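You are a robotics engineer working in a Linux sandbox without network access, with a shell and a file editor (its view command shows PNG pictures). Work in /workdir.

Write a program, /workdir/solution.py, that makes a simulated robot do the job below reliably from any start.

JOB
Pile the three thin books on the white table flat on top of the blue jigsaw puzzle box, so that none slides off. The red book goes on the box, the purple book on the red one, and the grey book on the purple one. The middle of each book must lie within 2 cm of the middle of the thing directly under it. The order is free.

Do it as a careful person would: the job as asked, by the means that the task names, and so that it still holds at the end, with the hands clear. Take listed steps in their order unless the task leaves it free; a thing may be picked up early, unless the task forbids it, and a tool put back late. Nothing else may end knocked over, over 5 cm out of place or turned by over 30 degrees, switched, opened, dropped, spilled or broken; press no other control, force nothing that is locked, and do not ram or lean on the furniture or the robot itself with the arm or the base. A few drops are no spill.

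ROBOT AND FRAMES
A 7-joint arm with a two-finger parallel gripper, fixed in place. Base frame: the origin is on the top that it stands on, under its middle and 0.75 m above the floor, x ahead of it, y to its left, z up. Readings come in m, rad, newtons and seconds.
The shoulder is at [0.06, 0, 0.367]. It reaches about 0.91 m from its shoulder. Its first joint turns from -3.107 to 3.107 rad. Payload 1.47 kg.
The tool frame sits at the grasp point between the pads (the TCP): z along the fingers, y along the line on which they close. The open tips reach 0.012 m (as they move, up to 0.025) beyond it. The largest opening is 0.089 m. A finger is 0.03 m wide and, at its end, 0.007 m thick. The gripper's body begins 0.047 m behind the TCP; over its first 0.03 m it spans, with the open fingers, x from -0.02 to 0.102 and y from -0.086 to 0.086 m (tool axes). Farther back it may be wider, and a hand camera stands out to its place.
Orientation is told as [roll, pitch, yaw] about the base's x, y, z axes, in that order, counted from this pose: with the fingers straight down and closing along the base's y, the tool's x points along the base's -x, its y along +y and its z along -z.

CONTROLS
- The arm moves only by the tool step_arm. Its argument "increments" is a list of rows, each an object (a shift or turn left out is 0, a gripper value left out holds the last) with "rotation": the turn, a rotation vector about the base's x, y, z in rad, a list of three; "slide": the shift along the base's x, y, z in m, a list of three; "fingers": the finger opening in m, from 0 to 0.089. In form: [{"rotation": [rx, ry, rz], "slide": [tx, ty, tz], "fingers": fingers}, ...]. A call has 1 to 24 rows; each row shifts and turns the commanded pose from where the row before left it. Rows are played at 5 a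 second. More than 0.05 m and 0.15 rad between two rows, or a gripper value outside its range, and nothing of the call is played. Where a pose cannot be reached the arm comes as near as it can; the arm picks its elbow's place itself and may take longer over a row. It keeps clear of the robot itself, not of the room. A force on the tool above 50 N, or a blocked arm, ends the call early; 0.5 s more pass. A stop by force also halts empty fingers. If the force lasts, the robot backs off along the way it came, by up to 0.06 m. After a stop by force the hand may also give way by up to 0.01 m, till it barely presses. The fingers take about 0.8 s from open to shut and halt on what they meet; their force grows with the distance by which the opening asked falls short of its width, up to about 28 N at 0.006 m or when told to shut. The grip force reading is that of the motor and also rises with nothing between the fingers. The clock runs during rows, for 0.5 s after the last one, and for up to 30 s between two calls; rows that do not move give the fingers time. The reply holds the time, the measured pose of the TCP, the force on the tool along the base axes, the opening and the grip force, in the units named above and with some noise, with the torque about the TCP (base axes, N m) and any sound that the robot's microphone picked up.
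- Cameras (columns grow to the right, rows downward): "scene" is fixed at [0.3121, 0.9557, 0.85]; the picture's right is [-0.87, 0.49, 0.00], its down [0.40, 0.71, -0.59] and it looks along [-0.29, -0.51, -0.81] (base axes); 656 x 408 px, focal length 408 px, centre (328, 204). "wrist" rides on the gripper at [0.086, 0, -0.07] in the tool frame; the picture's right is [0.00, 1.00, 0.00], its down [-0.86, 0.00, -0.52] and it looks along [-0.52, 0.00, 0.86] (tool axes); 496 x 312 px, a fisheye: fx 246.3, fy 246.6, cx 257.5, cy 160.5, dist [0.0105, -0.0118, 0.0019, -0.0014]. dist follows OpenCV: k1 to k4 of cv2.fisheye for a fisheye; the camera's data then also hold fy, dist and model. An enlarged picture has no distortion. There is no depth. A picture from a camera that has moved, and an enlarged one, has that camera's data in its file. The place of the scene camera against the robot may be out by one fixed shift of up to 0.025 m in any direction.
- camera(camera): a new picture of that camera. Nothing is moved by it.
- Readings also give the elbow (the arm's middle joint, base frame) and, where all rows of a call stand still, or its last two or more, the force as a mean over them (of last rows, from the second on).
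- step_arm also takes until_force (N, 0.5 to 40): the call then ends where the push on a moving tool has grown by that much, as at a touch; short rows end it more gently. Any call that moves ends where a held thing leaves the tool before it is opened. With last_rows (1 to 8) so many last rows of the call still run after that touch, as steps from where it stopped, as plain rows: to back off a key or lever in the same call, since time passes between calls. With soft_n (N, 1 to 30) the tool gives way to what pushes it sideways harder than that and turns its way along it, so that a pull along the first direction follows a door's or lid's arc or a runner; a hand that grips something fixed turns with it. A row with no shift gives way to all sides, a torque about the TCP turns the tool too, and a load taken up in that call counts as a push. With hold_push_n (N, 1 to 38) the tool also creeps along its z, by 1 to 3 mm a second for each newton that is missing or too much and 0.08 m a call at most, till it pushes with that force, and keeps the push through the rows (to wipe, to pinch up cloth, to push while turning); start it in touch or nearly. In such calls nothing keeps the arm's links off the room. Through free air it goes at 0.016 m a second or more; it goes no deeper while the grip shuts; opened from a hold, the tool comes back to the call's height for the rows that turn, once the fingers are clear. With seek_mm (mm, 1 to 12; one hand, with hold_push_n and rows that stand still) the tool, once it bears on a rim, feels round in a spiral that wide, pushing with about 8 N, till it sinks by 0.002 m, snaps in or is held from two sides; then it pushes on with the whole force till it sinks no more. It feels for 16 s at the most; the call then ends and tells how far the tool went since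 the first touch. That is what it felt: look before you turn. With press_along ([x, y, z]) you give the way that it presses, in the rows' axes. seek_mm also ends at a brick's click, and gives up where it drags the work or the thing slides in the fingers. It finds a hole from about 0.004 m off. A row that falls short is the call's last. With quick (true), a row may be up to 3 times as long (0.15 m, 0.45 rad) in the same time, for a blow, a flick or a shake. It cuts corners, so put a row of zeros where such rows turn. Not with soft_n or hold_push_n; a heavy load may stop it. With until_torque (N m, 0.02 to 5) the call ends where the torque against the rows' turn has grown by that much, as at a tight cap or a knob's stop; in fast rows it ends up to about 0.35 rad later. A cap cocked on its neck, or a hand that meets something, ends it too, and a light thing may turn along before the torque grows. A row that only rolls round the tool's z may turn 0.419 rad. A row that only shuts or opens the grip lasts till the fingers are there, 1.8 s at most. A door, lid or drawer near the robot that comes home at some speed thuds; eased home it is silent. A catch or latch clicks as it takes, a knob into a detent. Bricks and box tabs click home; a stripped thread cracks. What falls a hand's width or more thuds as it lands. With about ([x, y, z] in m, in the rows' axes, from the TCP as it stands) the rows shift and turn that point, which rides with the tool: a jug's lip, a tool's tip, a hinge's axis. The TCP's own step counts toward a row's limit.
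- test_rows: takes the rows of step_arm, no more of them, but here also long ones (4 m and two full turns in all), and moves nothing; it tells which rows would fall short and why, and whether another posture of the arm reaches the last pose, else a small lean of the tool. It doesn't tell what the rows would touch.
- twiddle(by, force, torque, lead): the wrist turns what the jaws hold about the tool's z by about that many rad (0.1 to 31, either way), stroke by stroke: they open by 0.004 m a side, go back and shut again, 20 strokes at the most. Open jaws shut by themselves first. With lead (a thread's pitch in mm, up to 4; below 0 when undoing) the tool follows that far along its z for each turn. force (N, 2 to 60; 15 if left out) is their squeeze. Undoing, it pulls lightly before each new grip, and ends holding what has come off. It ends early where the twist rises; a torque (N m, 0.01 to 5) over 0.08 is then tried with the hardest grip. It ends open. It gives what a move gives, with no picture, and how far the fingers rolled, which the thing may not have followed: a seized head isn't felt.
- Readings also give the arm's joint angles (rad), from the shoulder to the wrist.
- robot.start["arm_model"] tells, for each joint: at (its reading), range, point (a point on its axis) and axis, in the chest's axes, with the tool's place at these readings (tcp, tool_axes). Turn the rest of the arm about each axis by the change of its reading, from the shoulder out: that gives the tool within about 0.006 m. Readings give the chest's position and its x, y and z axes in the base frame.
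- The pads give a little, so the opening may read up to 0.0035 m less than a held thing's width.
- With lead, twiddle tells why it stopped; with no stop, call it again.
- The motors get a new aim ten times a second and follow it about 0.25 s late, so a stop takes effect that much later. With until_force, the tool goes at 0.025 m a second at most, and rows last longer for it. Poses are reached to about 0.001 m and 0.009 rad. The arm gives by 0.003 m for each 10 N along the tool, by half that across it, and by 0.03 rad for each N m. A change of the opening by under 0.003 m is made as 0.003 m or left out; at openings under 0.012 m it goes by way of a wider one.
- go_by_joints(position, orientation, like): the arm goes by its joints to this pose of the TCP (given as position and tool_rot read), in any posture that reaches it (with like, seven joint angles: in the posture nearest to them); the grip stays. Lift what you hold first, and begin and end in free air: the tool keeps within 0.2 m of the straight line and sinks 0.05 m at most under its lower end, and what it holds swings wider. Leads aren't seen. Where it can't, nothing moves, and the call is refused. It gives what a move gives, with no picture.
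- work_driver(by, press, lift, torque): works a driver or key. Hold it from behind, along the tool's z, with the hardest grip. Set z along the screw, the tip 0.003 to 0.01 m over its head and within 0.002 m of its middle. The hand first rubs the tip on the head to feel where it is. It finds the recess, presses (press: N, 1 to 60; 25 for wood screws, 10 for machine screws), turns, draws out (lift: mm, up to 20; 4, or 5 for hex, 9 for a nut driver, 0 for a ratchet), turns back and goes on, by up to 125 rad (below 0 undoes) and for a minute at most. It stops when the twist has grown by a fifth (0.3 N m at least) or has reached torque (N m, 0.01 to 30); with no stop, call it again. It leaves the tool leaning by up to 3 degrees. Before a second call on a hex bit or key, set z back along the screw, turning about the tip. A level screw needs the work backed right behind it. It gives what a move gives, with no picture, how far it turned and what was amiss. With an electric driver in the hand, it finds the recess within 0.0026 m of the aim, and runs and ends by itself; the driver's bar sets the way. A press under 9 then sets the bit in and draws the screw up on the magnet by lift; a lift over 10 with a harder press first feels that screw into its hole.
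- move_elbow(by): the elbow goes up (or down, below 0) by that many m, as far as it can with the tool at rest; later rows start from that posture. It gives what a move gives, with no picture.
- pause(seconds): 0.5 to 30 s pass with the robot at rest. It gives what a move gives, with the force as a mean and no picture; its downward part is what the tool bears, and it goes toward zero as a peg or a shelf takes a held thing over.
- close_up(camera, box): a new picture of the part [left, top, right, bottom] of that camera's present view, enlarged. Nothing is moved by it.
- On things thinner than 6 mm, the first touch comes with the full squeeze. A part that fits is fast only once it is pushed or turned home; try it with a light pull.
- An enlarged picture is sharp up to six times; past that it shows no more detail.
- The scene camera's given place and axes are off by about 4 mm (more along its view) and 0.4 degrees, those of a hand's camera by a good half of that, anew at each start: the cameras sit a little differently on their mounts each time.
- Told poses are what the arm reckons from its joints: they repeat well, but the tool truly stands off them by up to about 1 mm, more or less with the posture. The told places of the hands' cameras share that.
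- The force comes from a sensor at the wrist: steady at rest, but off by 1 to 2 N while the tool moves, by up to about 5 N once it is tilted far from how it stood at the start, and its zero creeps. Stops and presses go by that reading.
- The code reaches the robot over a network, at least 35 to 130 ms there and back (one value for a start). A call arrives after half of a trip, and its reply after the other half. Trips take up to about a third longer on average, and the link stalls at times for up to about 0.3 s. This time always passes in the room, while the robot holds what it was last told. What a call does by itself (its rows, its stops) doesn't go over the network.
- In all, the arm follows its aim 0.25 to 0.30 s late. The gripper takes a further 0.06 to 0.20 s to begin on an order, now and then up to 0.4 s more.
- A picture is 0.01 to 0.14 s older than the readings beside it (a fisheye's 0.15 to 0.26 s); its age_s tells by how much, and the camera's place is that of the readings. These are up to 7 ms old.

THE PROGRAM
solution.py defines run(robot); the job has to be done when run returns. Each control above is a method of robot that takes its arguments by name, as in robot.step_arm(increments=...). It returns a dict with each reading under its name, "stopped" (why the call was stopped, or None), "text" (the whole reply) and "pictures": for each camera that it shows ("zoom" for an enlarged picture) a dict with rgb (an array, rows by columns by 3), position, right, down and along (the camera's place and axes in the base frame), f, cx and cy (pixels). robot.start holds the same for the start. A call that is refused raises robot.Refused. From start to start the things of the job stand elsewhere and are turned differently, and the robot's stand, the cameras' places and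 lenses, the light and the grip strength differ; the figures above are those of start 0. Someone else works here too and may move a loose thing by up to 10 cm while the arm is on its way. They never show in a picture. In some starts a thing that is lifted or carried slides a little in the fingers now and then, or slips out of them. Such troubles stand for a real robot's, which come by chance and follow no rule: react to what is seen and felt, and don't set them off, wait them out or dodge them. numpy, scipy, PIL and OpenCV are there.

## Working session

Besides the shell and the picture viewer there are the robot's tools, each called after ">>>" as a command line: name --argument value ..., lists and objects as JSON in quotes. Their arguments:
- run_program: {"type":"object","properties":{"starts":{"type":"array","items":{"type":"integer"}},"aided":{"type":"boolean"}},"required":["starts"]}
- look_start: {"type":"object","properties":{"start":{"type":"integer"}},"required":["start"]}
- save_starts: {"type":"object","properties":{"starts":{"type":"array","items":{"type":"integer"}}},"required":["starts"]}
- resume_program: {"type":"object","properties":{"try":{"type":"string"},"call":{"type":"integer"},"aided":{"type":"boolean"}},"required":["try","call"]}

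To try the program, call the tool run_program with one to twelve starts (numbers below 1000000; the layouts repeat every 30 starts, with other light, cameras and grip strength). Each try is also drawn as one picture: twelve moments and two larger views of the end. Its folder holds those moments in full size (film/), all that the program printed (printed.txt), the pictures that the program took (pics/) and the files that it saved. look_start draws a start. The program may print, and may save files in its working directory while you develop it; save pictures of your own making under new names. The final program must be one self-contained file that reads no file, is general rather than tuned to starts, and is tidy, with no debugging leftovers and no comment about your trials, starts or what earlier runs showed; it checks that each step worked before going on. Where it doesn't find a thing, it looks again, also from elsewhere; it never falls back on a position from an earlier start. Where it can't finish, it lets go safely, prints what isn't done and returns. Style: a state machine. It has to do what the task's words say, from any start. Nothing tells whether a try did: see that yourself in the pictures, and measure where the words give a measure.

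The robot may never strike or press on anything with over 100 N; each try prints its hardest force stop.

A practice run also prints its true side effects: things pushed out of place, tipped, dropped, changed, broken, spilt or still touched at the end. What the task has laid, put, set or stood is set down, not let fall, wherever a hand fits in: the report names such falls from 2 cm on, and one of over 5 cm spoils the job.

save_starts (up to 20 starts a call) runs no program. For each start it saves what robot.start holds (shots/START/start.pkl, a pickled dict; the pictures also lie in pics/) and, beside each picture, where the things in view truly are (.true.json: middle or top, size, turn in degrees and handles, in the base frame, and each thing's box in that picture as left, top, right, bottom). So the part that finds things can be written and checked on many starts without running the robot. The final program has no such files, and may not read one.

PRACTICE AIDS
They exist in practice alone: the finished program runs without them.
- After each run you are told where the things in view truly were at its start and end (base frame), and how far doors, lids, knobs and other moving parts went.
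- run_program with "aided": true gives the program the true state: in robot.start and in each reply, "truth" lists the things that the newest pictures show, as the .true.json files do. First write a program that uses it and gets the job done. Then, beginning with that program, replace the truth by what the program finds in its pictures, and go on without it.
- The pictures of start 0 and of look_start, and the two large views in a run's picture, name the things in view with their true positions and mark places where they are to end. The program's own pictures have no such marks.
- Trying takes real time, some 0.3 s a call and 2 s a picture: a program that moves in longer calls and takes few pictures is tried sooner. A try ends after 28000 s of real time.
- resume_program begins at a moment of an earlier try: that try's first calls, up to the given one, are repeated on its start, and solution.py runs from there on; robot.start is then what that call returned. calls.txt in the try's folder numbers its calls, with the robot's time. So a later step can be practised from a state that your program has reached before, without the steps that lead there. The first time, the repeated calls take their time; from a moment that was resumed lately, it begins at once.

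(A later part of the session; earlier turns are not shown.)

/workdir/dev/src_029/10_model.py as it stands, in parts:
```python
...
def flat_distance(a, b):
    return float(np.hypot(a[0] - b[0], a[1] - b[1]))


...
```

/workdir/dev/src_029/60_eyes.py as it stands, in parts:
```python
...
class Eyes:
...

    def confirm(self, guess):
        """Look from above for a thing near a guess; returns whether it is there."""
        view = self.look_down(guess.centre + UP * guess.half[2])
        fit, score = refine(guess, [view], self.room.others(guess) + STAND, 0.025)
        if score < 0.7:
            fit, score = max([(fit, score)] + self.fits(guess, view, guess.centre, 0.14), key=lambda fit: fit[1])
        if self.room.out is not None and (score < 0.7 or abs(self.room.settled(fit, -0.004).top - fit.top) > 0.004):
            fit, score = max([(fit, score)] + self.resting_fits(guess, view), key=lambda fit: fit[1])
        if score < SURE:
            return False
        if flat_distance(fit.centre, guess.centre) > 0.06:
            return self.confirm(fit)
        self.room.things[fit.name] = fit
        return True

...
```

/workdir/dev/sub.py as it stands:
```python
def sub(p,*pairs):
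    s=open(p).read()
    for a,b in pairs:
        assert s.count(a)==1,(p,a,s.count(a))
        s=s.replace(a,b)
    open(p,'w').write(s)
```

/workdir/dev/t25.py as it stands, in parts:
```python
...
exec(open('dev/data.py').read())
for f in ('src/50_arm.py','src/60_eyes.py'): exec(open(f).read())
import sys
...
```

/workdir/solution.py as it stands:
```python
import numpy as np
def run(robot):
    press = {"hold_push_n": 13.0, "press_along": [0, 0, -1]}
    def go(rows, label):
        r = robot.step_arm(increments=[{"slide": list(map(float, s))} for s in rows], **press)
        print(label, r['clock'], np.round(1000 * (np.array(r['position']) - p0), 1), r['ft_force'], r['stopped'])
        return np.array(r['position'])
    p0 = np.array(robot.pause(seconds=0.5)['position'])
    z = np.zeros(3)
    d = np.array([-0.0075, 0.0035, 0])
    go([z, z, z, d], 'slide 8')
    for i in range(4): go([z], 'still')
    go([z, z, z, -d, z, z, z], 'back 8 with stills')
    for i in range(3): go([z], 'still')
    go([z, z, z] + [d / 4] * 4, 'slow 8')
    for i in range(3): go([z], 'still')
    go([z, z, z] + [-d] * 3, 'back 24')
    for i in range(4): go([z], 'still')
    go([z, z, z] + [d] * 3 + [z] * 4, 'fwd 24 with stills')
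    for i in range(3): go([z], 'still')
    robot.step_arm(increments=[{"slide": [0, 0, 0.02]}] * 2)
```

```bash
cd /workdir && python3 - <<'EOF'
exec(open('dev/sub.py').read())
sub('src/60_eyes.py',
 ('''    def confirm(self, guess):
        """Look from above for a thing near a guess; returns whether it is there."""
''','''    def confirm(self, guess, retakes=2):
        """Look from above for a thing near a guess, and again if it lies well aside; returns whether it is there."""
'''),
 ('''        if flat_distance(fit.centre, guess.centre) > 0.06:
            return self.confirm(fit)
''','''        if flat_distance(fit.centre, guess.centre) > 0.06:
            return retakes > 0 and self.confirm(fit, retakes - 1)
'''))
EOF
dev/build.sh final && awk 'length>120' solution.py | wc -l && cat src/30_vision.py
```

```text
0
# ---------------------------------------------------------------- vision


def balanced(rgb):
    """The log colours of a picture, less its cast: most of what is pale in it is the white table."""
    image = np.log(cv2.GaussianBlur(np.asarray(rgb, np.float32), (0, 0), 0.6) + 6)
    samples = image[::4, ::4]
    tints = samples - samples[..., 1:2]
    pale = (np.linalg.norm(tints, axis=-1) < 0.28) & (samples[..., 1] > np.log(55))
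    return image - np.median(tints[pale], axis=0) if pale.mean() > 0.05 else image


class View:
    """A picture, with its camera (shifted along its own axes) and the parts of the robot that stand in the way."""

    def __init__(self, picture, reading, shift):
        self.axes = np.array([picture["right"], picture["down"], picture["along"]], float).T
        self.eye = picture["position"] + self.axes @ shift
        self.focal = np.array([picture["f"], picture.get("fy", picture["f"])])
        self.middle = np.array([picture["cx"], picture["cy"]]) - 0.5
        self.fisheye = picture.get("dist") if picture.get("model") == "fisheye" else None
        self.image = balanced(picture["rgb"])
        q = np.array(reading["joint angles"])
        hand = placed_balls(*forward(q)["tool"], hand_balls(reading["gripper_width"]))
        parts = (([SHOULDER], [0.14]), link_balls(q), hand)
        centres, radii = (np.concatenate(column) for column in zip(*parts))
        radii = np.maximum(radii + 0.002, 0.01)
        apart = np.linalg.norm(centres - self.eye, axis=1) > radii + 0.025
        self.balls = centres[apart] - self.eye, radii[apart]

    def project(self, points):
        """Pixels of the points, and whether they lie in the picture."""
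        d = (points - self.eye) @ self.axes
        off_axis = np.arctan2(np.hypot(d[..., 0], d[..., 1]), d[..., 2])
        if self.fisheye is None:
            plane = d[..., :2] / np.maximum(d[..., 2:], 1e-6)
        else:
            radius = off_axis * np.polyval([*self.fisheye[::-1], 1], off_axis ** 2)
            plane = d[..., :2] * (radius / (np.hypot(d[..., 0], d[..., 1]) + 1e-9))[..., None]
        pixels = self.middle + self.focal * plane
        inside = (pixels > 1).all(-1) & (pixels < np.array(self.image.shape[1::-1]) - 2).all(-1)
        return pixels, inside & (off_axis < 0.98)

    def colours(self, points):
        """Log colours at the points, which come in two or more dimensions."""
        pixels = np.clip(self.project(points)[0], -9, 9999).astype(np.float32)
        rows = pixels.reshape(-1, pixels.shape[-2], 2)
        colours = cv2.remap(self.image, rows, None, cv2.INTER_LINEAR, borderMode=cv2.BORDER_REPLICATE)
        return colours.reshape(points.shape)

    def sees(self, points, blocks, grow=0.002):
        seen = self.project(points)[1]
        rays = (points[seen] - self.eye).astype(np.float32)
        length = np.linalg.norm(rays, axis=1, keepdims=True)
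        centres, radii = self.balls
        along = (rays / length) @ centres.T.astype(np.float32)
        hidden = ((along > np.sqrt((centres ** 2).sum(1) - (radii + grow) ** 2)) & (along < length)).any(1)
        for block in blocks:
            hidden |= block.hides(self.eye, points[seen], np.array([grow, grow, -0.002]))
        seen[seen] = ~hidden
        return seen


def ramp(value, low, high):
    return np.clip((value - low) / (high - low), 0, 1)


def likeness(colours, colour):
    """How well log colours match (hue, hue tolerance, least saturation), from 0 to 1; None is grey."""
    red, blue = colours[..., 0] - colours[..., 1], colours[..., 2] - colours[..., 1]
    saturation = np.hypot(red, blue)
    if colour is None:
        return ramp(saturation, 0.27, 0.17) * ramp(colours[..., 1], np.log(40), np.log(60))
    hue, tolerance, least = colour
    off = np.abs(wrap(np.degrees(np.arctan2(blue, red)) - hue, 360))
    return ramp(off, tolerance * 1.2, tolerance * 0.8) * ramp(saturation, least * 0.7, least * 1.3)


def edge_strength(view, points, normal, shifts):
    """Step in colour across short pieces of an edge (pieces by samples by 3), for each shift along its normal.

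    Returns the step, from 0 to 1, and the log colours on the inner and on the outer side.
    """
    ends = view.project(points[:, [0, -1]])[0]
    run = ends[:, 1] - ends[:, 0]
    across = view.project(points[:, 0] + 0.001 * normal)[0] - ends[:, 0]
    per_mm = np.abs(run[:, 0] * across[:, 1] - run[:, 1] * across[:, 0]) / np.linalg.norm(run, axis=1)
    pixel = np.clip(0.001 / (per_mm + 1e-6), 0.0008, 0.006)

    def beside(pixels):
        offsets = shifts + pixels * pixel[:, None]
        return view.colours(points[:, None] + offsets[..., None, None] * normal).mean(2)

    step = np.linalg.norm(beside(1) - beside(-1), axis=-1)
    per_pixel = pixel.mean() / (shifts[1] - shifts[0])
    step -= grey_opening(step, (1, 1 + 2 * int(4 * per_pixel)))  # the soft rims of shadows don't count
    return step / (maximum_filter(step, (1, 1 + 2 * int(2.5 * per_pixel))) + 0.07), beside(-2.8), beside(2.8)


def outline_pieces(thing, view, blocks, shifts):
    """The visible pieces of a thing's level edges: (axis, sign, place along the edge, is top, strengths)."""
    pieces = []
    for axis, sign in itertools.product((0, 1), (1, -1)):
        normal, along = sign * thing.axes[:, axis], thing.axes[:, 1 - axis]
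        count = round(thing.half[1 - axis] / 0.011)
        places = np.linspace(-1, 1, count * 7).reshape(count, 7) * (thing.half[1 - axis] - 0.008)
        beyond = sign * thing.local(view.eye)[axis] - thing.half[axis]
        for level in (1, -1) if beyond > 0.04 else (1,):
            middle = thing.centre + normal * thing.half[axis] + level * thing.half[2] * thing.axes[:, 2]
            points = middle + places[..., None] * along
            seen = view.sees(points + 0.003 * UP, blocks).all(1)
            if seen.any():
                strengths, inner, outer = edge_strength(view, points[seen], normal, shifts)
                like = likeness(inner, thing.colour)
                strengths = strengths * (like if level == 1 else 0.6)
                if thing.colour and (level == -1 or beyond < -0.02):
                    strengths = strengths * (1 - 0.7 * likeness(outer, thing.colour))
                pieces += [(axis, sign, p, level == 1, s) for p, s in zip(places[seen].mean(1), strengths)]
    return pieces


def match_edges(thing, views, blocks, span):
    """Shift and turn a thing in its plane until its edges match the views; returns it and a score from 0 to 1."""
    for reach in (span, min(span, 0.008), 0.004):
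        shifts = np.arange(-reach - 0.012, reach + 0.0121, 0.0005)
        pieces = [piece for view in views for piece in outline_pieces(thing, view, blocks, shifts)]
        if len({piece[0] for piece in pieces}) < 2:
            return thing, 0.0
        axis, sign, place, is_top, strengths = (np.array(column) for column in zip(*pieces))
        moves = np.arange(-reach, reach + 1e-6, 0.0005)
        turns = np.linspace(-1, 1, 41) * min(7 * reach, 0.25)
        grows = np.array([-0.002, -0.001, 0, 0.001])  # a thing may look a little smaller or larger than it is
        swing = np.where(axis == 0, -place, place)
        offsets = sign[:, None, None] * (moves + swing[:, None, None] * turns[:, None])
        index = np.rint((offsets + grows[:, None, None, None] - shifts[0]) / 0.0005).astype(int)
        fit = gaussian_filter1d(strengths, 1.0, axis=1)[np.arange(len(pieces))[:, None, None],
                                                        np.clip(index, 0, len(shifts) - 1)]
        sums = [sum(np.sqrt(1 + fit[:, (axis == a) & (sign == s)].sum(1)) for s in (1, -1)) for a in (0, 1)]
        totals = sums[0].max(-1) + sums[1].max(-1) - 2e4 * grows[:, None] ** 2
        grow, turn = np.unravel_index(totals.argmax(), totals.shape)
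        best = np.array([total[grow, turn].argmax() for total in sums])
        thing = thing.posed(thing.centre + thing.axes[:, :2] @ moves[best], thing.axes @ rot(2, turns[turn]))
    matched = ramp(fit[grow, np.arange(len(pieces)), turn, best[axis]], 0.15, 0.45)
    least = min(matched[is_top & (axis == a)].sum() for a in (0, 1))
    return thing, float(matched[is_top].sum() / (is_top.sum() + 2) * ramp(least, 0.5, 3))


def face_match(thing, views, blocks):
    """The share of a thing's visible top that is plain and of its colour."""
    steps = np.linspace(-0.85, 0.85, 13)
    points = thing.grid(steps, steps, [1])
    patches = points[:, None] + np.array([[-1, -1], [-1, 1], [1, -1], [1, 1]]) @ thing.axes[:, :2].T * 0.004
    shares = []
    for view in views:
        colours = view.colours(patches)[view.sees(points, blocks)]
        plain = ramp(np.ptp(colours.mean(2), axis=1), 0.3, 0.15)
        shares += list(plain * likeness(colours.mean(1), thing.colour))
    return sum(shares) / max(len(shares), 20)


def refine(thing, views, blocks, span):
    """An uncovered thing, matched to the views, and a score from 0 to 1 for its edges and its top together."""
    fit, score = match_edges(thing, views, blocks, span)
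    return fit, score * face_match(fit, views, blocks)


def stray_area(thing, view, blocks, harmless=()):
    """How much of a thing's top, as far as it should show, has another colour that no harmless view shows too."""
    cell = 0.005
    points = thing.grid(*(np.arange(0.008 - half, half - 0.007, cell) / half for half in thing.half[:2]), [1])

    def wrong(view):
        return likeness(view.colours(points[None])[0], thing.colour) < 0.2

    stray = view.sees(points, blocks, 0.012) & wrong(view)
    for other in harmless:
        stray &= ~(other.sees(points, blocks) & wrong(other))
    return stray.sum() * cell ** 2


def top_view(view, centre, radius, height, blocks, cell):
    """A level plane as seen from above: its points, log colours and which of them the view shows."""
    steps = np.arange(-round(radius / cell), round(radius / cell) + 1) * cell
    x, y = np.meshgrid(centre[0] + steps, centre[1] + steps)
    points = np.stack([x, y, np.full_like(x, height)], -1)
    return points, view.colours(points), view.sees(points, blocks)


def guesses(thing, view, blocks, centre, radius, allowed):
    """The likeliest poses of a thing at its present height, within a radius of a centre."""
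    cell = 0.005
    points, colours, seen = top_view(view, centre, radius + 0.18, thing.top, blocks, cell)
    size, half = len(points), np.rint(thing.half[:2] / cell).astype(int)
    layers = np.dstack([colours, likeness(colours, thing.colour) * seen]).astype(np.float32)
    seen = cv2.erode(seen.astype(np.float32), np.ones((3, 3)))
    scores, yaws = np.zeros((size, size), np.float32), np.zeros((size, size))
    for degrees in range(0, 180, 4):
        warp = cv2.getRotationMatrix2D(((size - 1) / 2,) * 2, degrees, 1)
        view_layers, valid = (cv2.warpAffine(layer, warp, (size, size)) for layer in (layers, seen))
        colours, like = view_layers[..., :3], view_layers[..., 3]
        strength, weight = 0, 2.0
        for axis in (0, 1):
            third = 2 * half[1 - axis] // 3
            piece = (1, third) if axis == 0 else (third, 1)
            step = cv2.blur(np.roll(colours, 1, 1 - axis) - np.roll(colours, -1, 1 - axis), piece)
            step = np.sqrt(np.einsum("ijk,ijk->ij", step, step))
            shown, inner = cv2.blur(valid, piece) > 0.9, cv2.blur(like, piece)
            for sign in (1, -1):
                cue = step / (step + 0.1) * shown * np.roll(inner, 2 * sign, 1 - axis)
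                for place in (-third, 0, third):
                    shift = ((-sign * half[axis], place), (1 - axis, axis))
                    strength = strength + np.roll(cue, *shift)
                    weight = weight + np.roll(shown, *shift)
        face = tuple(int(h) for h in 2 * half - 3)
        rough = np.abs(cv2.Laplacian(colours[..., 1], -1, ksize=3)) > 0.6
        filled = cv2.blur(like * ~rough, face) / np.maximum(cv2.blur(valid, face), 0.3)
        score = cv2.warpAffine((strength / weight * np.minimum(filled, 1) ** 2).astype(np.float32), warp,
                               (size, size), flags=cv2.INTER_LINEAR | cv2.WARP_INVERSE_MAP)
        yaws[score > scores] = np.radians(degrees)
        scores = np.maximum(scores, score)
    near = np.hypot(points[..., 0] - centre[0], points[..., 1] - centre[1]) < radius
    peaks = np.argwhere(near & allowed(points) & (scores > 0.08) & (scores == maximum_filter(scores, 7)))
    peaks = sorted(map(tuple, peaks), key=lambda peak: -scores[peak])[:5]
    return [thing.lying(points[peak], thing.yaw + wrap(yaws[peak] - thing.yaw, np.pi), thing.bottom) for peak in peaks]


def by_colour(thing, view, blocks):
    """Where a partly covered thing is by the patches of its colour, seen from above; it stays if they allow."""
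    cell = 0.003
    points, colours, seen = top_view(view, thing.centre, 0.3, thing.top, blocks, cell)
    size, face = len(points), 2 * np.rint(thing.half[:2] / cell).astype(int)
    like, seen = np.float32(likeness(colours, thing.colour)), cv2.erode(np.uint8(seen), np.ones((3, 3)))
    pro_and_con = ((like * seen, (face + 1).tolist()), ((like - 1) * seen, (face - 1).tolist()))
    away = np.linalg.norm((points - thing.centre) * LEVEL, axis=-1)
    best = (-np.inf, thing)
    for turn in np.radians(range(-90, 90, 2)):
        warp = cv2.getRotationMatrix2D(((size - 1) / 2,) * 2, np.degrees(thing.yaw + turn), 1)
        area = sum(cv2.boxFilter(cv2.warpAffine(evidence, warp, (size, size)), -1, window, normalize=False)
                   for evidence, window in pro_and_con) * cell ** 2
        area = cv2.warpAffine(area, warp, (size, size), flags=cv2.INTER_LINEAR | cv2.WARP_INVERSE_MAP)
        change = away + 0.08 * abs(turn)
        gain = np.where(away < 0.13, area - 0.008 * change - 0.0003 * (change > 0.001), -np.inf)
        if gain.max() > best[0]:
            best = (gain.max(), thing.lying(points.reshape(-1, 3)[gain.argmax()], thing.yaw + turn, thing.bottom))
    return best[1]


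def rough_edge(views, things):
    """The straight line with the table and the things inside it and the floor outside: (outward, offset) or None."""
    cell, spots, votes = 0.004, [], []
    for view in views:
        points, colours, seen = top_view(view, view.eye, 0.3, 0.0, things + STAND, cell)
        floor, table = (cv2.erode(np.float32(likeness(colours, colour) * seen), np.ones((2, 2), np.uint8))
                        for colour in (FLOOR_COLOUR, None))
        _, patches, sizes, _ = cv2.connectedComponentsWithStats(np.uint8(floor > 0.5))
        floor *= (patches > 0) & (sizes[patches, cv2.CC_STAT_AREA] * cell ** 2 > 0.005)
        vote = table * (cv2.dilate(floor, np.ones((15, 15), np.uint8)) > 0.5) - 8 * floor
        spots.append(points[np.abs(vote) > 0.1])
        votes.append(vote[np.abs(vote) > 0.1])
    spots, votes = np.concatenate(spots), np.concatenate(votes)
    inner = np.array([thing.centre for thing in things] + [SHOULDER])
    lines = []
    for angle in np.radians(np.arange(0, 360, 0.5)):
        out = direction(angle)
        least = (inner @ out).max()
        sums, offsets = np.histogram(np.maximum(spots @ out, least), 100, (least, least + 0.2), weights=votes)
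        inside = np.cumsum(sums)
        lines.append((inside.max(), out, offsets[inside.argmax() + 1]))
    _, out, offset = max(lines, key=lambda line: line[0])
    floor_area = (votes[spots @ out > offset] < 0).sum() * cell ** 2
    return (out, offset) if floor_area > 0.02 else None


def fine_edge(views, blocks, out, offset):
    """The table's edge, fitted to the pieces of it that show from nearly above: (outward, offset) or None."""
    for reach, swing in ((0.035, 0.18), (0.01, 0.03), (0.004, 0.01)):
        along, cell = np.cross(UP, out), max(reach / 35, 0.0005)
        shifts = np.arange(-1, 1, cell / (reach + 0.4 * swing + 0.02)) * (reach + 0.4 * swing + 0.02)
        places, strengths = [], []
        for view in views:
            steps = view.eye @ along + np.linspace(-0.24, 0.24, 80 * 3).reshape(80, 3)
            points = out * offset + steps[..., None] * along
            shown = view.project(points)[1].all(1)
            if shown.any() and abs(view.eye @ out - offset) < 0.15:
                seen = view.sees(points[shown, 1:2] + shifts[:, None] * out, blocks, 0.008)
                step, inner, outer = edge_strength(view, points[shown], out, shifts)
                places += list(steps[shown].mean(1))
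                strengths += list(seen * step * likeness(inner, None) * (0.2 + 0.8 * likeness(outer, FLOOR_COLOUR)))
        if not places:
            return None
        middle, places = np.mean(places), np.array(places) - np.mean(places)
        moves, turns = np.arange(-reach, reach, cell), np.linspace(-swing, swing, 61)
        index = np.rint((moves - places[:, None, None] * turns[:, None] - shifts[0]) / cell).astype(int)
        fit = gaussian_filter1d(np.array(strengths), 3, axis=1)[np.arange(len(places))[:, None, None],
                                                                np.clip(index, 0, len(shifts) - 1)]
        turn, move = np.unravel_index(fit.sum(0).argmax(), fit.shape[1:])
        on_edge = out * (offset + moves[move]) + along * middle
        out = rot(2, turns[turn]) @ out
        offset = on_edge @ out
    matched = places[fit[:, turn, move] > 0.3]
    return (out, offset) if len(matched) > 8 and np.std(matched) > 0.07 else None


def camera_shift(view, pairs):
    """The shift of a camera, in its axes, that brings things as it saw them to where they are known to be."""
    normal, pull = 0.003 * np.eye(3), np.zeros(3)
    for seen, known in pairs:
        ray = seen.centre - view.eye
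        across = np.eye(3) - np.outer(ray, ray) / (ray @ ray)
        normal, pull = normal + across, pull + across @ (known.centre - seen.centre)
    return np.linalg.solve(normal, pull) @ view.axes


def nearness(thing, view):
    """How much nearer a camera is to a thing below it than was thought, by the size at which that shows."""
    shifts = np.arange(-0.012, 0.0121, 0.0005)
    pieces = [piece for piece in outline_pieces(thing, view, STAND, shifts) if piece[3]]
    sides = [gaussian_filter1d(sum((piece[4] for piece in pieces if piece[:2] == side), 0 * shifts), 1.5)
             for side in itertools.product((0, 1), (1, -1))]
    if min(side.max() for side in sides) < 1:
        return 0.0
    grown = np.mean([shifts[side.argmax()] for side in sides]) + 0.001  # the bright table glares over its rims
    return np.clip((view.eye[2] - thing.top) * grown / thing.half[:2].mean(), -0.015, 0.015)


def common_shift(views, places):
    """The shift of a camera, in its axes, after which several of its views show a thing at one place, or None."""
    effects = np.array([view.axes[:2] for view in views])
    effects = np.concatenate(effects - effects.mean(0))
    spread = np.concatenate(np.mean(places, 0)[:2] - np.array(places)[:, :2])
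    shift = np.linalg.solve(effects.T @ effects + np.diag([0.1, 0.1, 2.0]), effects.T @ spread)
    return shift if np.abs(effects @ shift - spread).max() < 0.005 and np.abs(shift).max() < 0.01 else None
```

```bash
cd /workdir && cat src/40_plan.py
```

```text
# ---------------------------------------------------------------- planning

EDGE_DEPTH = 0.028  # how far inside the table's edge the middle of a book stays when it is slid out
LEAST_GRIP, MOST_GRIP = 0.026, 0.035  # the depth of the pads on a book
FINGER_ROOM = 0.008  # between the lower finger and the edge that the book juts out over
LAY_TILT = np.radians(5)
GRASP_OPENING, RELEASE_OPENING = 0.055, 0.058

Pick = collections.namedtuple("Pick", "book way posture")  # the book at the edge, the hand's way, its first posture


def posture_costs(pose, blocks):
    """The postures at a pose that keep the links clear, and how awkward each is."""
    q = postures(*pose)
    if not len(q):
        return q, np.zeros(0)
    room = gap(*link_balls(q), blocks)
    to_limit = np.minimum(q - JOINT_LIMITS[:, 0], JOINT_LIMITS[:, 1] - q)
    costs = (0.4 * q[:, 2] ** 2 + 0.1 * q[:, 4] ** 2
             + (ramp(to_limit, 0.4, 0) ** 2).sum(1) + 2 * ramp(room, 0.06, 0.015) ** 2)
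    return q[room > 0.015], costs[room > 0.015]


def track(poses, blocks, start=None):
    """A smooth run of postures through closely spaced poses, or None."""
    q, costs = posture_costs(poses[0], blocks) if start is None else (np.array([start]), np.zeros(1))
    layers, links = [q], []
    for pose in poses[1:]:
        q, own = posture_costs(pose, blocks)
        if not len(q) or not len(layers[-1]):
            return None
        steps = np.abs(q[:, None] - layers[-1])
        totals = costs + 8 * (steps ** 2).sum(-1) + np.where(steps.max(-1) > 0.45, np.inf, 0)
        layers.append(q)
        links.append(totals.argmin(1))
        costs = totals.min(1) + own
    if not np.isfinite(costs).any():
        return None
    chosen = [costs.argmin()]
    for link in reversed(links):
        chosen.append(link[chosen[-1]])
    return [layer[i] for layer, i in zip(layers, reversed(chosen))]


def between(*poses, step=0.035, turn=0.12):
    """Evenly spaced poses along straight legs."""
    out = [poses[0]]
    for (p0, r0), (p1, r1) in zip(poses, poses[1:]):
        spin = turn_between(r0, r1)
        count = int(np.ceil(max(np.linalg.norm(p1 - p0) / step, np.linalg.norm(spin) / turn, 1e-6)))
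        out += [(p0 + (p1 - p0) * k / count, turned(spin * k / count) @ r0) for k in range(1, count + 1)]
    return out


def stacked(poses):
    return np.array([pose[0] for pose in poses]), np.array([pose[1] for pose in poses])


def plan_travel(start, goal, opening, blocks):
    """Postures between which the empty hand goes freely, by its joints, from one posture to another."""
    def free(a, b):
        q = np.linspace(a, b, 12 + int(25 * np.abs(b - a).max()))
        room = np.minimum(gap(*link_balls(q), blocks), hand_gap(forward(q)["tool"], opening, blocks))
        from_ends = np.minimum(*(np.abs(q - end).max(1) for end in (a, b)))
        return (room > np.minimum(0.03, min(room[0], room[-1]) - 0.004 + 0.03 * from_ends)).all()

    def raised(q):
        found = [q]
        for rise, inward in ((0.07, 0), (0.15, 0), (0.1, 0.08), (0.2, 0.1), (0.15, -0.08)):
            position, axes = forward(q)["tool"]
            options = posture_costs((position + UP * rise - direction(q[0]) * inward, axes), blocks)[0]
            if len(options):
                found.append(options[np.abs(options - q).sum(1).argmin()])
        return found

    ups, downs = [q for q in raised(start) if free(start, q)], [q for q in raised(goal) if free(q, goal)]
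    upright = [np.array([q[0], 0.1, q[2], 1.8, 0, 0.7, q[6]]) for q in (start, goal)]
    middles = [[], upright[:1], upright[1:], [np.mean(upright, 0)], upright]
    routes = [[start, up] + middle + [down, goal] for up in ups for down in downs for middle in middles]
    for route in sorted(routes, key=lambda r: np.linalg.norm(np.diff(r, axis=0), axis=1).sum()):
        if all(free(a, b) for a, b in zip(route[1:-2], route[2:-1])):
            return [b for a, b in zip(route, route[1:]) if np.abs(b - a).max() > 1e-6]
    return None


def plan_looks(target, height, blocks, swing=0.0):
    """Postures, best first, from which the hand camera looks down on a point."""
    found = []
    for lean, off in itertools.product(np.radians([21, 10, 32, 0, 43, 55]), np.radians(range(-90, 91, 30))):
        heading = bearing(target - SHOULDER) + off
        axes = hanging_hand(heading, lean)
        eye = target + height * (UP - np.tan(lean - np.radians(21)) * direction(heading))
        pose = eye - axes @ HAND_CAMERA, axes
        if hand_gap(pose, OPEN, blocks) > 0.03:
            q, costs = posture_costs(pose, blocks)
            if len(q):
                cost = costs.min() + 4 * abs(lean - np.radians(21)) + 0.4 * abs(off - swing)
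                found.append((cost, q[costs.argmin()]))
    return [q for _, q in sorted(found, key=lambda option: option[0])]


def slide_is_free(room, book, target, margin=0.006):
    """Whether a book can slide straight to a target without meeting a thing, and lie there with a margin."""
    steps = np.linspace(-1, 1, 13)
    rim = np.r_[book.grid(steps, [-1, 1], [0]), book.grid([-1, 1], steps, [0])]
    count = 2 + int(flat_distance(book.centre, target.centre) / 0.015)
    shifts = np.linspace(np.zeros(3), target.centre - book.centre, count)
    blocks = [block for block in room.obstacles(book, *room.riders(book)) if block.top > book.centre[2]]
    room_left = gap(rim + shifts[:, None], 0.0, blocks)
    return (room_left > min(0.006, room_left[0] - 0.002)).all() and room_left[-1] > margin


def plan_slide(room, book, target):
    """How shut fingertips on a book slide it to a target: (posture above it, pose at the touch) or None."""
    shift, riders = (target.centre - book.centre) * LEVEL, room.riders(book)
    spots = book.grid(np.linspace(-0.8, 0.8, 17), np.linspace(-0.75, 0.75, 13), [1])
    usable = np.minimum(room.footing(book, spots), room.footing(target, spots + shift)) > 0.035
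    for rider in riders:
        usable &= rider.inset(spots) < -0.024
    spots = spots[usable]
    if not len(spots):
        return None
    blocks = room.obstacles(book, *riders)
    radial = bearing(book.centre + shift / 2 - SHOULDER)
    aim = book.centre
    if not book.is_level:  # a leaning book follows the fingertips only if they press near where it is propped up
        high = spots[spots[:, 2] >= np.median(spots[:, 2])]
        from_prop = gap(high[:, None], 0.0, room.others(book) + STAND) + 0.1 * np.linalg.norm(high - aim, axis=1)
        aim = aim + 0.85 * (high[from_prop.argmin()] - aim)
    options = itertools.product(np.radians([10, 0, 22, 35, 48]), np.radians(range(-90, 91, 30)), (0, 0.03, 0.06))
    for lean, off, nearer in sorted(options, key=lambda o: 2 * abs(o[0] - 0.17) + 0.5 * abs(o[1]) + 20 * o[2]):
        axes = hanging_hand(radial + off, lean)
        spot = spots[np.linalg.norm(spots - aim + nearer * direction(radial), axis=1).argmin()]
        low_corner = -0.015 * np.sign(round(axes[:, 0] @ book.axes[:, 2], 2))
        touch = spot - axes @ np.array([low_corner, 0, fingertip(0.0)]), axes
        end = shifted(touch, shift + UP * (target.top - spot[2]))
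        way = between(shifted(touch, 0.05 * UP), touch, end, shifted(end, 0.05 * UP))
        if (hand_gap(stacked(way), 0.0, blocks).min() > 0.012 and hand_gap(way[0], 0.0, [book]) > 0.03
                and all(hand_gap(touch, 0.0, [rider]) > 0.006 for rider in riders)):
            run = track(way, blocks)
            if run is not None and min(q[3] for q in run) > 0.9 and max(q[3] for q in run) < 2.75:
                return run[0], touch
    return None


def grasp_way(room, book, quarter, slant, offset):
    """The poses (above, before, at) of a level hand that takes a book by a jutting side, or None.

    `quarter` picks the side, `slant` turns the fingers from square to it, `offset` shifts them along it.
    """
    heading = book.yaw + quarter * np.pi / 2
    inward, sideways, fingers = direction(heading), direction(heading + np.pi / 2), direction(heading + slant)
    axes = level_hand(heading + slant, np.sign(np.cross(UP, fingers) @ (room.out + 0.1 * room.along)))
    position = book.centre + offset * sideways
    corners = position + fingertip(0.023) * fingers + np.outer([-0.016, 0.016], axes[:, 0])
    reach = ((corners - book.centre) @ inward).max() + book.half[quarter % 2]
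    back = max((room.depth(corners).max() + FINGER_ROOM) / -(inward @ room.out), reach - MOST_GRIP)
    if reach - back < LEAST_GRIP or np.abs((corners - book.centre) @ sideways).max() > book.half[1 - quarter % 2]:
        return None
    pose = position - back * inward, axes
    before = shifted(pose, -fingers * (reach - back + 0.018) / np.cos(slant))
    way = [shifted(before, 0.11 * UP), before, pose]
    poses = stacked(between(*way, step=0.015))
    if (hand_gap(poses, GRASP_OPENING, room.obstacles(book)).min() < 0.006
            or hand_gap(poses, GRASP_OPENING, [book]).min() < 0.004):
        return None
    return way if len(postures(*pose)) and track(between(*way[::-1]), room.obstacles(book)) else None


class Laying:
    """One way to lay a held book on a support: the tool's pose as the book touches, and the way out afterwards.

    The book's far side goes down first. `quarter` and `skew` turn it against the support, `sideways` shifts it
    along the support's edge, and the hand leaves along its fingers (`back_out`) or square to that edge.
    """

    def __init__(self, held, support, quarter, skew, sideways, back_out):
        grip = held.local(np.zeros(3))[:2]
        axis = np.argmax(np.abs(grip) - held.half[:2])
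        heading = support.yaw + quarter * np.pi / 2 + skew
        inward, across = direction(heading), direction(heading + np.pi / 2)
        yaw = heading - axis * np.pi / 2 + np.pi * (grip[axis] > 0)
        book = held.lying(support.centre + sideways * across, yaw, support.top)
        pads = placed_balls(*tool_at(held, book), hand_balls(0.023)[:12])[0]
        depth = book.half[axis] - np.abs(book.local(pads)[:, axis]).min()
        backs = np.arange(0, 0.25, 0.001)
        outside = support.inset(pads - backs[:, None, None] * inward).max(1) < -FINGER_ROOM - 0.003
        self.book = book = book.moved(-backs[outside.argmax()] * inward)
        self.centred = book.lying(support.centre, yaw, support.top)
        self.margin = support.inset(book.centre)
        self.cost = 1.2 * (quarter % 2 != axis) + 4 * abs(skew) + 12 * abs(sideways) + 0.05 * back_out
        hinge = book.centre + inward * book.half[axis] - UP * book.half[2]
        self.pose = tool_at(held, book.tipped(hinge, LAY_TILT * across))
        fingers = direction(bearing(self.pose[1][:, 2]))
        self.hover = shifted(self.pose, 0.025 * UP)
        self.away = shifted(self.pose, -(depth + 0.017) * (fingers / (fingers @ inward) if back_out else inward))
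        self.clear = shifted(self.away, 0.09 * UP)

    def fits(self, room, slack):
        way, blocks = (self.hover, self.pose, self.away, self.clear), room.obstacles(self.book)
        return (self.margin > 0.02 - slack and len(postures(*self.pose)) > 0
                and slide_is_free(room, self.centred, self.book, 0.015 - slack)
                and hand_gap(stacked(between(*way, step=0.015)), RELEASE_OPENING, blocks).min() > 0.007 - slack
                and track(between(*way), blocks) is not None)


def plan_carry(room, held, pose, laying, start=None):
    """Postures that carry a held book, level and low over the table, from a pose to above its support."""
    blocks = room.obstacles(held)
    steps = np.linspace(-1, 1, 7)
    points = held.grid(steps, steps, [-1, 1])
    points = np.c_[points, np.zeros(len(points))]
    for extra in (0.0, 0.03, 0.075):
        height = max(laying.hover[0][2] + extra, pose[0][2])
        ends = [shifted(end, UP * (height - end[0][2])) for end in (pose, laying.hover)]
        straight = between(*ends)
        outward = direction(bearing(ends[0][0] + ends[1][0] - 2 * SHOULDER))
        for bow in (0.0, -0.06, 0.06):
            bends = np.sin(np.linspace(0, np.pi, len(straight)))
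            across = [shifted(step, bow * bend * outward) for step, bend in zip(straight, bends)]
            if (hand_gap(stacked(across), 0.023, blocks).min() < 0.018
                    or gap(*placed_balls(*stacked(across), points), blocks).min() < 0.014):
                continue
            poses = between(pose, ends[0])[:-1] + across + between(ends[1], laying.hover)[1:]
            rest = between(laying.hover, laying.pose, laying.away)[1:]
            run = track(poses + rest, blocks, start)
            if run is not None:
                return run[:len(poses)]
    return None


def plan_layings(room, held, support, slack=0.0):
    """The best few ways to lay a held book on a support; `slack` narrows the margins that they keep."""
    choices = itertools.product(range(4), np.radians([0, -12, 12, -25, 25]), (0, -0.035, 0.035), (False, True))
    layings = sorted((Laying(held, support, *choice) for choice in choices), key=lambda laying: laying.cost)
    return list(itertools.islice((laying for laying in layings if laying.fits(room, slack)), 6))


def plan_transfer(room, held, pose, layings, start=None):
    """The first of some layings that a held book can be carried to from a pose: (laying, postures) or None."""
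    for laying in layings:
        run = plan_carry(room, held, pose, laying, start)
        if run is not None:
            return laying, run
    return None


def plan_route(room, book, target):
    """Where a book slides first on its way to a target: there, or to a place from which that is free, or None."""
    if slide_is_free(room, book, target):
        return target
    spots = [book.lying(room.point(place, depth), book.yaw, 0.0)
             for place in np.arange(0.2, 0.8, 0.04) for depth in np.arange(0.05, FREE_DEPTH - 0.1, 0.04)]
    spots.sort(key=lambda spot: flat_distance(book.centre, spot.centre) + flat_distance(spot.centre, target.centre))
    return next((spot for spot in spots if flat_distance(spot.centre, SHOULDER) < 0.72
                 and slide_is_free(room, spot, target) and slide_is_free(room, book, spot)), None)


def plan_pick(room, book, support, straight=True):
    """Where on the table's edge to take a book, and how, so that it can be laid down: a Pick or None."""
    here = book.centre @ room.along
    places = [(-1.0, book)] if room.depth(book.centre) < 0.065 else []
    for place in here + np.arange(-0.7, 0.6, 0.02):
        target = book.lying(room.point(place, EDGE_DEPTH), book.yaw, 0.0)
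        if 0.15 < place < 0.65 and slide_is_free(room, book if straight else target, target, 0.02):
            places.append((1.5 * abs(place - here), target))
    quarters = [quarter for quarter in range(4) if direction(book.yaw + quarter * np.pi / 2) @ room.out < -0.3]
    slants, offsets = np.radians([0, 15, -15, 28, -28, 38, -38, 48, -48]), (0, 0.03, -0.03, 0.048, -0.048)
    grips = itertools.product(quarters, slants, offsets)
    options = sorted(((cost + 0.6 * (grip[0] % 2 == 0) + 0.8 * abs(grip[1]) + (grip[2] / 0.038) ** 4, i, grip)
                      for grip in grips for i, (cost, _) in enumerate(places)), key=lambda option: option[0])
    layings, failures, least, best = {}, collections.Counter(), np.inf, None
    for cost, i, grip in options:
        hopeless = grip in layings and (not layings[grip] or cost + layings[grip][0].cost >= least)
        way = None if hopeless or cost >= least or failures[grip] > 2 else grasp_way(room, places[i][1], *grip)
        if way is None:
            continue
        held = in_tool(places[i][1], way[-1])
        if grip not in layings:
            layings[grip] = plan_layings(room, held, support)
        transfer = plan_transfer(room, held, way[-1], [each for each in layings[grip] if cost + each.cost < least])
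        if transfer is None:
            failures[grip] += 1
        else:
            backward, blocks = between(*way[::-1]), room.obstacles(book)
            run = track(backward, blocks, transfer[1][0]) or track(backward, blocks)
            least, best = cost + transfer[0].cost, Pick(places[i][1], way, run[-1])
    return best


def plan_sliding_off(room, book):
    """The nearest free place on the table to which a book can be slid off what it has fallen on, or None."""
    options, least = [], min(0.035, room.depth(book.centre))
    for way in map(direction, np.radians(range(0, 360, 10))):
        last = room.settled(book)
        for length in np.arange(0.01, 0.4, 0.01):
            step = room.settled(book.moved(length * way))
            if step.top > last.top + 0.004 or not least < room.depth(step.centre) < FREE_DEPTH - 0.1:
                break
            last = step
            if step.bottom < 0.001 and slide_is_free(room, step, step, 0.008):
                options.append((length + 0.1 * (not slide_is_free(room, step, step, 0.018)), step))
                if slide_is_free(room, step, step, 0.018):
                    break
    options.sort(key=lambda option: option[0])
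    return next((target for _, target in options if plan_slide(room, book, target)), None)


def plan_approach(room, book, support):
    """A Pick of the book where it lies, or else the next place on its way to one, or None."""
    for straight in (True, False):
        pick = plan_pick(room, book, support, straight)
        if pick is not None:
            return pick if pick.book is book else plan_route(room, book, pick.book)
    return None


def plan_making_room(room, book, support):
    """A slide of another book that opens this one's way to the pile: that book at its new place, or None."""
    loose = [other for other in room.others(book, BOX) if room.under(other) is None]
    if loose and plan_approach(room.without(*loose), book, support):
        shifts = [along * room.along - inward * room.out for inward in (0, 0.1, 0.2)
                  for along in (0, 0.08, -0.08, 0.16, -0.16, 0.28, -0.28) if along or inward]
        targets = [other.moved(shift) for shift in sorted(shifts, key=np.linalg.norm) for other in loose]
    elif support.name != BOX.name:
        targets = [support.moved(0.045 * direction(support.yaw + quarter * np.pi / 2)) for quarter in (1, 3, 0, 2)]
    else:
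        return None
    for rest, target in itertools.product((room, room.without(*loose))[:1 + bool(loose)], targets):
        other = room.things[target.name]
        if (room.footing(other, target.centre) > 0.022 and slide_is_free(room, other, target)
                and flat_distance(target.centre, SHOULDER) < 0.8 and plan_slide(room, other, target)):
            trial = rest.with_thing(target)
            if plan_approach(trial, book, trial.things[support.name]):
                return target
    return None


def plan_step(room, book, support):
    """What comes next on a book's way to the pile: a Pick, the new place of a book that is to be slid, or None."""
    if not book.is_level or room.under(book) is not None:
        return plan_sliding_off(room, book)
    return plan_approach(room, book, support) or plan_making_room(room, book, support)
```

```bash
cd /workdir && grep -n "pickle\|open(\|truth\|TRUTH\|import " solution.py; tail -5 solution.py; md5sum solution.py; cp solution.py dev/solution_clean_a.py; rm -rf dev/src_032; cp -r src dev/src_032
```

```text
7:import collections
8:import copy
9:import itertools
11:import cv2
12:import numpy as np
13:from scipy.ndimage import gaussian_filter1d, grey_opening, maximum_filter
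14:from scipy.optimize import linprog
15:from scipy.spatial.transform import Rotation
        print("Not done: " + "; ".join(faults) + "." if faults else "Done: the three books are piled on the box.")


def run(robot):
    Job(robot).run()
9bc6f28e6672db67e4a342eae4f4c160  solution.py
```

>>> run_program --starts '[266,267,268,269,270,271,272,273,274,275,276,277]'

```text
start 266: the program ran to its end; ended at 318 s after 237 calls; force stops 0; side effects: none; picture: runs/032_start266/film.png
truly, at the start (base frame, m): book mountain roads middle [0.467, 0.17, 0.012], turned 135.0 degrees; box of jigsaw puzzle middle [0.31, 0.386, 0.03], turned -80.0 degrees; book garden stories middle [0.29, -0.007, 0.012], turned 135.0 degrees; book desert cooking middle [0.647, 0.35, 0.011], turned 135.0 degrees
truly, at the end (base frame, m): book mountain roads middle [0.309, 0.388, 0.071], turned 171.0 degrees; box of jigsaw puzzle middle [0.31, 0.386, 0.03], turned -80.0 degrees; book garden stories middle [0.311, 0.387, 0.094], turned -98.0 degrees; book desert cooking middle [0.314, 0.386, 0.117], turned -98.0 degrees
Done: the three books are piled on the box.

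start 267: the program ran to its end; ended at 357 s after 244 calls; force stops 0; side effects: none; picture: runs/032_start267/film.png
truly, at the start (base frame, m): book mountain roads middle [0.502, 0.205, 0.012], turned 135.0 degrees; box of jigsaw puzzle middle [0.327, 0.589, 0.03], turned 102.0 degrees; book garden stories middle [0.325, 0.028, 0.012], turned 135.0 degrees; book desert cooking middle [0.682, 0.386, 0.011], turned 135.0 degrees
truly, at the end (base frame, m): book mountain roads middle [0.327, 0.593, 0.071], turned -27.0 degrees; box of jigsaw puzzle middle [0.327, 0.59, 0.03], turned 102.0 degrees; book garden stories middle [0.326, 0.592, 0.094], turned -114.0 degrees; book desert cooking middle [0.326, 0.593, 0.117], turned -114.0 degrees; lid middle [0.092, 0.757, 0.159], turned 45.0 degrees; paint can middle [0.092, 0.757, 0.079], turned 45.0 degrees
truly, parts that move: hand vacuum power button slides from 0 (shut) to 2 (open) mm: -0 at the start, -0 to -0 on the way, -0 at the end
Done: the three books are piled on the box.

start 268: the program ran to its end; ended at 330 s after 234 calls; force stops 0; side effects: none; picture: runs/032_start268/film.png
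truly, at the start (base frame, m): book mountain roads middle [0.502, 0.205, 0.012], turned 135.0 degrees; box of jigsaw puzzle middle [0.325, 0.642, 0.03], turned -115.0 degrees; book garden stories middle [0.325, 0.028, 0.012], turned 135.0 degrees; book desert cooking middle [0.682, 0.386, 0.011], turned 135.0 degrees
truly, at the end (base frame, m): book mountain roads middle [0.331, 0.641, 0.071], turned -147.0 degrees; box of jigsaw puzzle middle [0.325, 0.642, 0.03], turned -115.0 degrees; book garden stories middle [0.332, 0.644, 0.094], turned -97.0 degrees; book desert cooking middle [0.334, 0.642, 0.117], turned -97.0 degrees; lid middle [0.092, 0.757, 0.159], turned 45.0 degrees; paint can middle [0.092, 0.757, 0.079], turned 45.0 degrees; hand vacuum power button middle [0.444, 0.972, 0.152], slid to -0.0 (shut 0.0, open 0.002)
truly, parts that move: hand vacuum power button slides from 0 (shut) to 2 (open) mm: -0 at the start, -0 to -0 on the way, -0 at the end
Done: the three books are piled on the box.

start 269: the program ran to its end; ended at 334 s after 237 calls; force stops 0; side effects: none; picture: runs/032_start269/film.png
truly, at the start (base frame, m): book mountain roads middle [0.502, 0.205, 0.012], turned 135.0 degrees; box of jigsaw puzzle middle [0.296, 0.467, 0.03], turned 13.0 degrees; book garden stories middle [0.325, 0.028, 0.012], turned 135.0 degrees; book desert cooking middle [0.682, 0.385, 0.011], turned 135.0 degrees; lid middle [0.092, 0.757, 0.159], turned 45.0 degrees; paint can middle [0.092, 0.757, 0.079], turned 45.0 degrees; white sample tile middle [-0.057, 0.622, 0.02], turned -48.0 degrees; white sample tile middle [-0.057, 0.622, 0.012], turned -47.0 degrees; white sample tile middle [-0.057, 0.622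, 0.004], turned -42.0 degrees
truly, at the end (base frame, m): book mountain roads middle [0.299, 0.465, 0.071], turned -133.0 degrees; box of jigsaw puzzle middle [0.296, 0.467, 0.03], turned 13.0 degrees; book garden stories middle [0.301, 0.466, 0.094], turned -155.0 degrees; book desert cooking middle [0.302, 0.467, 0.117], turned -155.0 degrees; lid middle [0.092, 0.757, 0.159], turned 45.0 degrees
Done: the three books are piled on the box.

start 270: the program ran to its end; ended at 361 s after 233 calls; force stops 0; side effects: none; picture: runs/032_start270/film.png
truly, at the start (base frame, m): book mountain roads middle [0.26, 0.45, 0.012], turned 180.0 degrees; box of jigsaw puzzle middle [-0.018, 0.686, 0.03], turned -172.0 degrees; book garden stories middle [0.26, 0.2, 0.012], turned 180.0 degrees; book desert cooking middle [0.26, 0.705, 0.011], turned -180.0 degrees
truly, at the end (base frame, m): book mountain roads middle [-0.015, 0.686, 0.071], turned 120.0 degrees; box of jigsaw puzzle middle [-0.019, 0.687, 0.03], turned -172.0 degrees; book garden stories middle [-0.015, 0.686, 0.094], turned -88.0 degrees; book desert cooking middle [-0.014, 0.683, 0.117], turned -89.0 degrees; lid middle [-0.42, 0.55, 0.159], turned 90.0 degrees
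truly, parts that move: hand vacuum power button slides from 0 (shut) to 2 (open) mm: -0 at the start, -0 to -0 on the way, -0 at the end
Done: the three books are piled on the box.

start 271: the program ran to its end; ended at 330 s after 236 calls; force stops 0; side effects: none; picture: runs/032_start271/film.png
truly, at the start (base frame, m): book mountain roads middle [0.26, 0.5, 0.012], turned 180.0 degrees; box of jigsaw puzzle middle [0.011, 0.375, 0.03], turned 2.0 degrees; book garden stories middle [0.26, 0.25, 0.012], turned 180.0 degrees; book desert cooking middle [0.26, 0.755, 0.011], turned 180.0 degrees
truly, at the end (base frame, m): book mountain roads middle [0.011, 0.376, 0.071], turned -4.0 degrees; box of jigsaw puzzle middle [0.011, 0.375, 0.03], turned 2.0 degrees; book garden stories middle [0.011, 0.381, 0.094], turned -48.0 degrees; book desert cooking middle [0.012, 0.381, 0.117], turned -49.0 degrees
Done: the three books are piled on the box.

start 272: the program ran to its end; ended at 396 s after 262 calls; force stops 0; side effects: none; picture: runs/032_start272/film.png
truly, at the start (base frame, m): book mountain roads middle [0.467, 0.241, 0.012], turned 135.0 degrees; box of jigsaw puzzle middle [0.228, 0.407, 0.03], turned -3.0 degrees; book garden stories middle [0.29, 0.064, 0.012], turned 135.0 degrees; book desert cooking middle [0.647, 0.421, 0.011], turned 135.0 degrees; white sample tile middle [-0.092, 0.658, 0.02], turned -48.0 degrees; green sample tile middle [-0.184, 0.566, 0.02], turned -47.0 degrees; white sample tile middle [-0.092, 0.658, 0.012], turned -47.0 degrees; green sample tile middle [-0.184, 0.566, 0.012], turned -42.0 degrees; white sample tile middle [-0.092, 0.658, 0.004],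 turned -42.0 degrees; green sample tile middle [-0.184, 0.566, 0.004], turned -47.0 degrees; lid middle [0.056, 0.792, 0.159], turned 45.0 degrees; blue sample tile middle [-0.276, 0.474, 0.02], turned -46.0 degrees; paint can middle [0.056, 0.792, 0.079], turned 45.0 degrees; blue sample tile middle [-0.276, 0.474, 0.012], turned -47.0 degrees; blue sample tile middle [-0.276, 0.474, 0.004], turned -46.0 degrees
truly, at the end (base frame, m): book mountain roads middle [0.229, 0.408, 0.071], turned -113.0 degrees; box of jigsaw puzzle middle [0.228, 0.407, 0.03], turned -3.0 degrees; book garden stories middle [0.231, 0.409, 0.094], turned -135.0 degrees; book desert cooking middle [0.229, 0.409, 0.117], turned -135.0 degrees
slide: something has been moved
Done: the three books are piled on the box.

start 273: the program ran to its end; ended at 415 s after 288 calls; force stops 0; side effects: none; picture: runs/032_start273/film.png
truly, at the start (base frame, m): book mountain roads middle [0.502, 0.205, 0.012], turned 135.0 degrees; box of jigsaw puzzle middle [0.392, 0.445, 0.03], turned -24.0 degrees; book garden stories middle [0.325, 0.028, 0.012], turned 135.0 degrees; book desert cooking middle [0.682, 0.385, 0.011], turned 135.0 degrees
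truly, at the end (base frame, m): book mountain roads middle [0.395, 0.448, 0.071], turned -110.0 degrees; box of jigsaw puzzle middle [0.392, 0.445, 0.03], turned -24.0 degrees; book garden stories middle [0.394, 0.447, 0.094], turned -111.0 degrees; book desert cooking middle [0.395, 0.45, 0.117], turned -111.0 degrees; lid middle [0.092, 0.757, 0.159], turned 45.0 degrees
grasp: something has been moved
grasp: the fingers did not shut on the purple book
Done: the three books are piled on the box.

start 274: the program ran to its end; ended at 420 s after 232 calls; force stops 0; side effects: none; picture: runs/032_start274/film.png
truly, at the start (base frame, m): book mountain roads middle [0.55, 0.16, 0.012], turned -90.0 degrees; box of jigsaw puzzle middle [0.553, -0.26, 0.03], turned -124.0 degrees; book garden stories middle [0.8, 0.16, 0.012], turned -90.0 degrees; book desert cooking middle [0.295, 0.16, 0.011], turned -90.0 degrees
truly, at the end (base frame, m): book mountain roads middle [0.555, -0.261, 0.071], turned 71.0 degrees; box of jigsaw puzzle middle [0.553, -0.26, 0.03], turned -124.0 degrees; book garden stories middle [0.555, -0.259, 0.094], turned 67.0 degrees; book desert cooking middle [0.551, -0.264, 0.117], turned 66.0 degrees; lid middle [0.45, -0.52, 0.159], turned 180.0 degrees; paint can middle [0.45, -0.52, 0.079], turned 180.0 degrees; white sample tile middle [0.65, -0.53, 0.02], turned 87.0 degrees; white sample tile middle [0.65, -0.53, 0.012], turned 88.0 degrees; white sample tile middle [0.65, -0.53, 0.004], turned 93.0 degrees
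Done: the three books are piled on the box.

start 275: the program ran to its end; ended at 337 s after 242 calls; force stops 0; side effects: none; picture: runs/032_start275/film.png
truly, at the start (base frame, m): book mountain roads middle [0.26, 0.45, 0.012], turned 180.0 degrees; box of jigsaw puzzle middle [0.032, 0.669, 0.03], turned -78.0 degrees; book garden stories middle [0.26, 0.2, 0.012], turned 180.0 degrees; book desert cooking middle [0.26, 0.705, 0.011], turned 180.0 degrees
truly, at the end (base frame, m): book mountain roads middle [0.033, 0.668, 0.071], turned -2.0 degrees; box of jigsaw puzzle middle [0.032, 0.669, 0.03], turned -78.0 degrees; book garden stories middle [0.025, 0.669, 0.094], turned 3.0 degrees; book desert cooking middle [0.028, 0.667, 0.117], turned -1.0 degrees
slide: the fingertips did not meet the red book
Done: the three books are piled on the box.

start 276: the program ran to its end; ended at 304 s after 224 calls; force stops 0; side effects: none; picture: runs/032_start276/film.png
truly, at the start (base frame, m): book mountain roads middle [0.502, 0.205, 0.012], turned 135.0 degrees; box of jigsaw puzzle middle [0.387, 0.546, 0.03], turned -114.0 degrees; book garden stories middle [0.325, 0.028, 0.012], turned 135.0 degrees; book desert cooking middle [0.682, 0.386, 0.011], turned 135.0 degrees
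truly, at the end (base frame, m): book mountain roads middle [0.389, 0.54, 0.071], turned 158.0 degrees; box of jigsaw puzzle middle [0.387, 0.546, 0.03], turned -114.0 degrees; book garden stories middle [0.39, 0.541, 0.094], turned 162.0 degrees; book desert cooking middle [0.393, 0.54, 0.117], turned 162.0 degrees; lid middle [0.092, 0.757, 0.159], turned 45.0 degrees
truly, parts that move: hand vacuum power button slides from 0 (shut) to 2 (open) mm: -0 at the start, -0 to -0 on the way, -0 at the end
Done: the three books are piled on the box.

start 277: the program ran to its end; ended at 387 s after 265 calls; force stops 0; side effects: none; picture: runs/032_start277/film.png
truly, at the start (base frame, m): book mountain roads middle [0.467, 0.241, 0.012], turned 135.0 degrees; box of jigsaw puzzle middle [0.232, 0.318, 0.03], turned -117.0 degrees; book garden stories middle [0.29, 0.064, 0.012], turned 135.0 degrees; book desert cooking middle [0.647, 0.421, 0.011], turned 135.0 degrees
truly, at the end (base frame, m): book mountain roads middle [0.236, 0.322, 0.071], turned 136.0 degrees; box of jigsaw puzzle middle [0.232, 0.318, 0.03], turned -117.0 degrees; book garden stories middle [0.236, 0.32, 0.094], turned -121.0 degrees; book desert cooking middle [0.239, 0.321, 0.117], turned -121.0 degrees
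grasp: something has been moved
Done: the three books are piled on the box.
```

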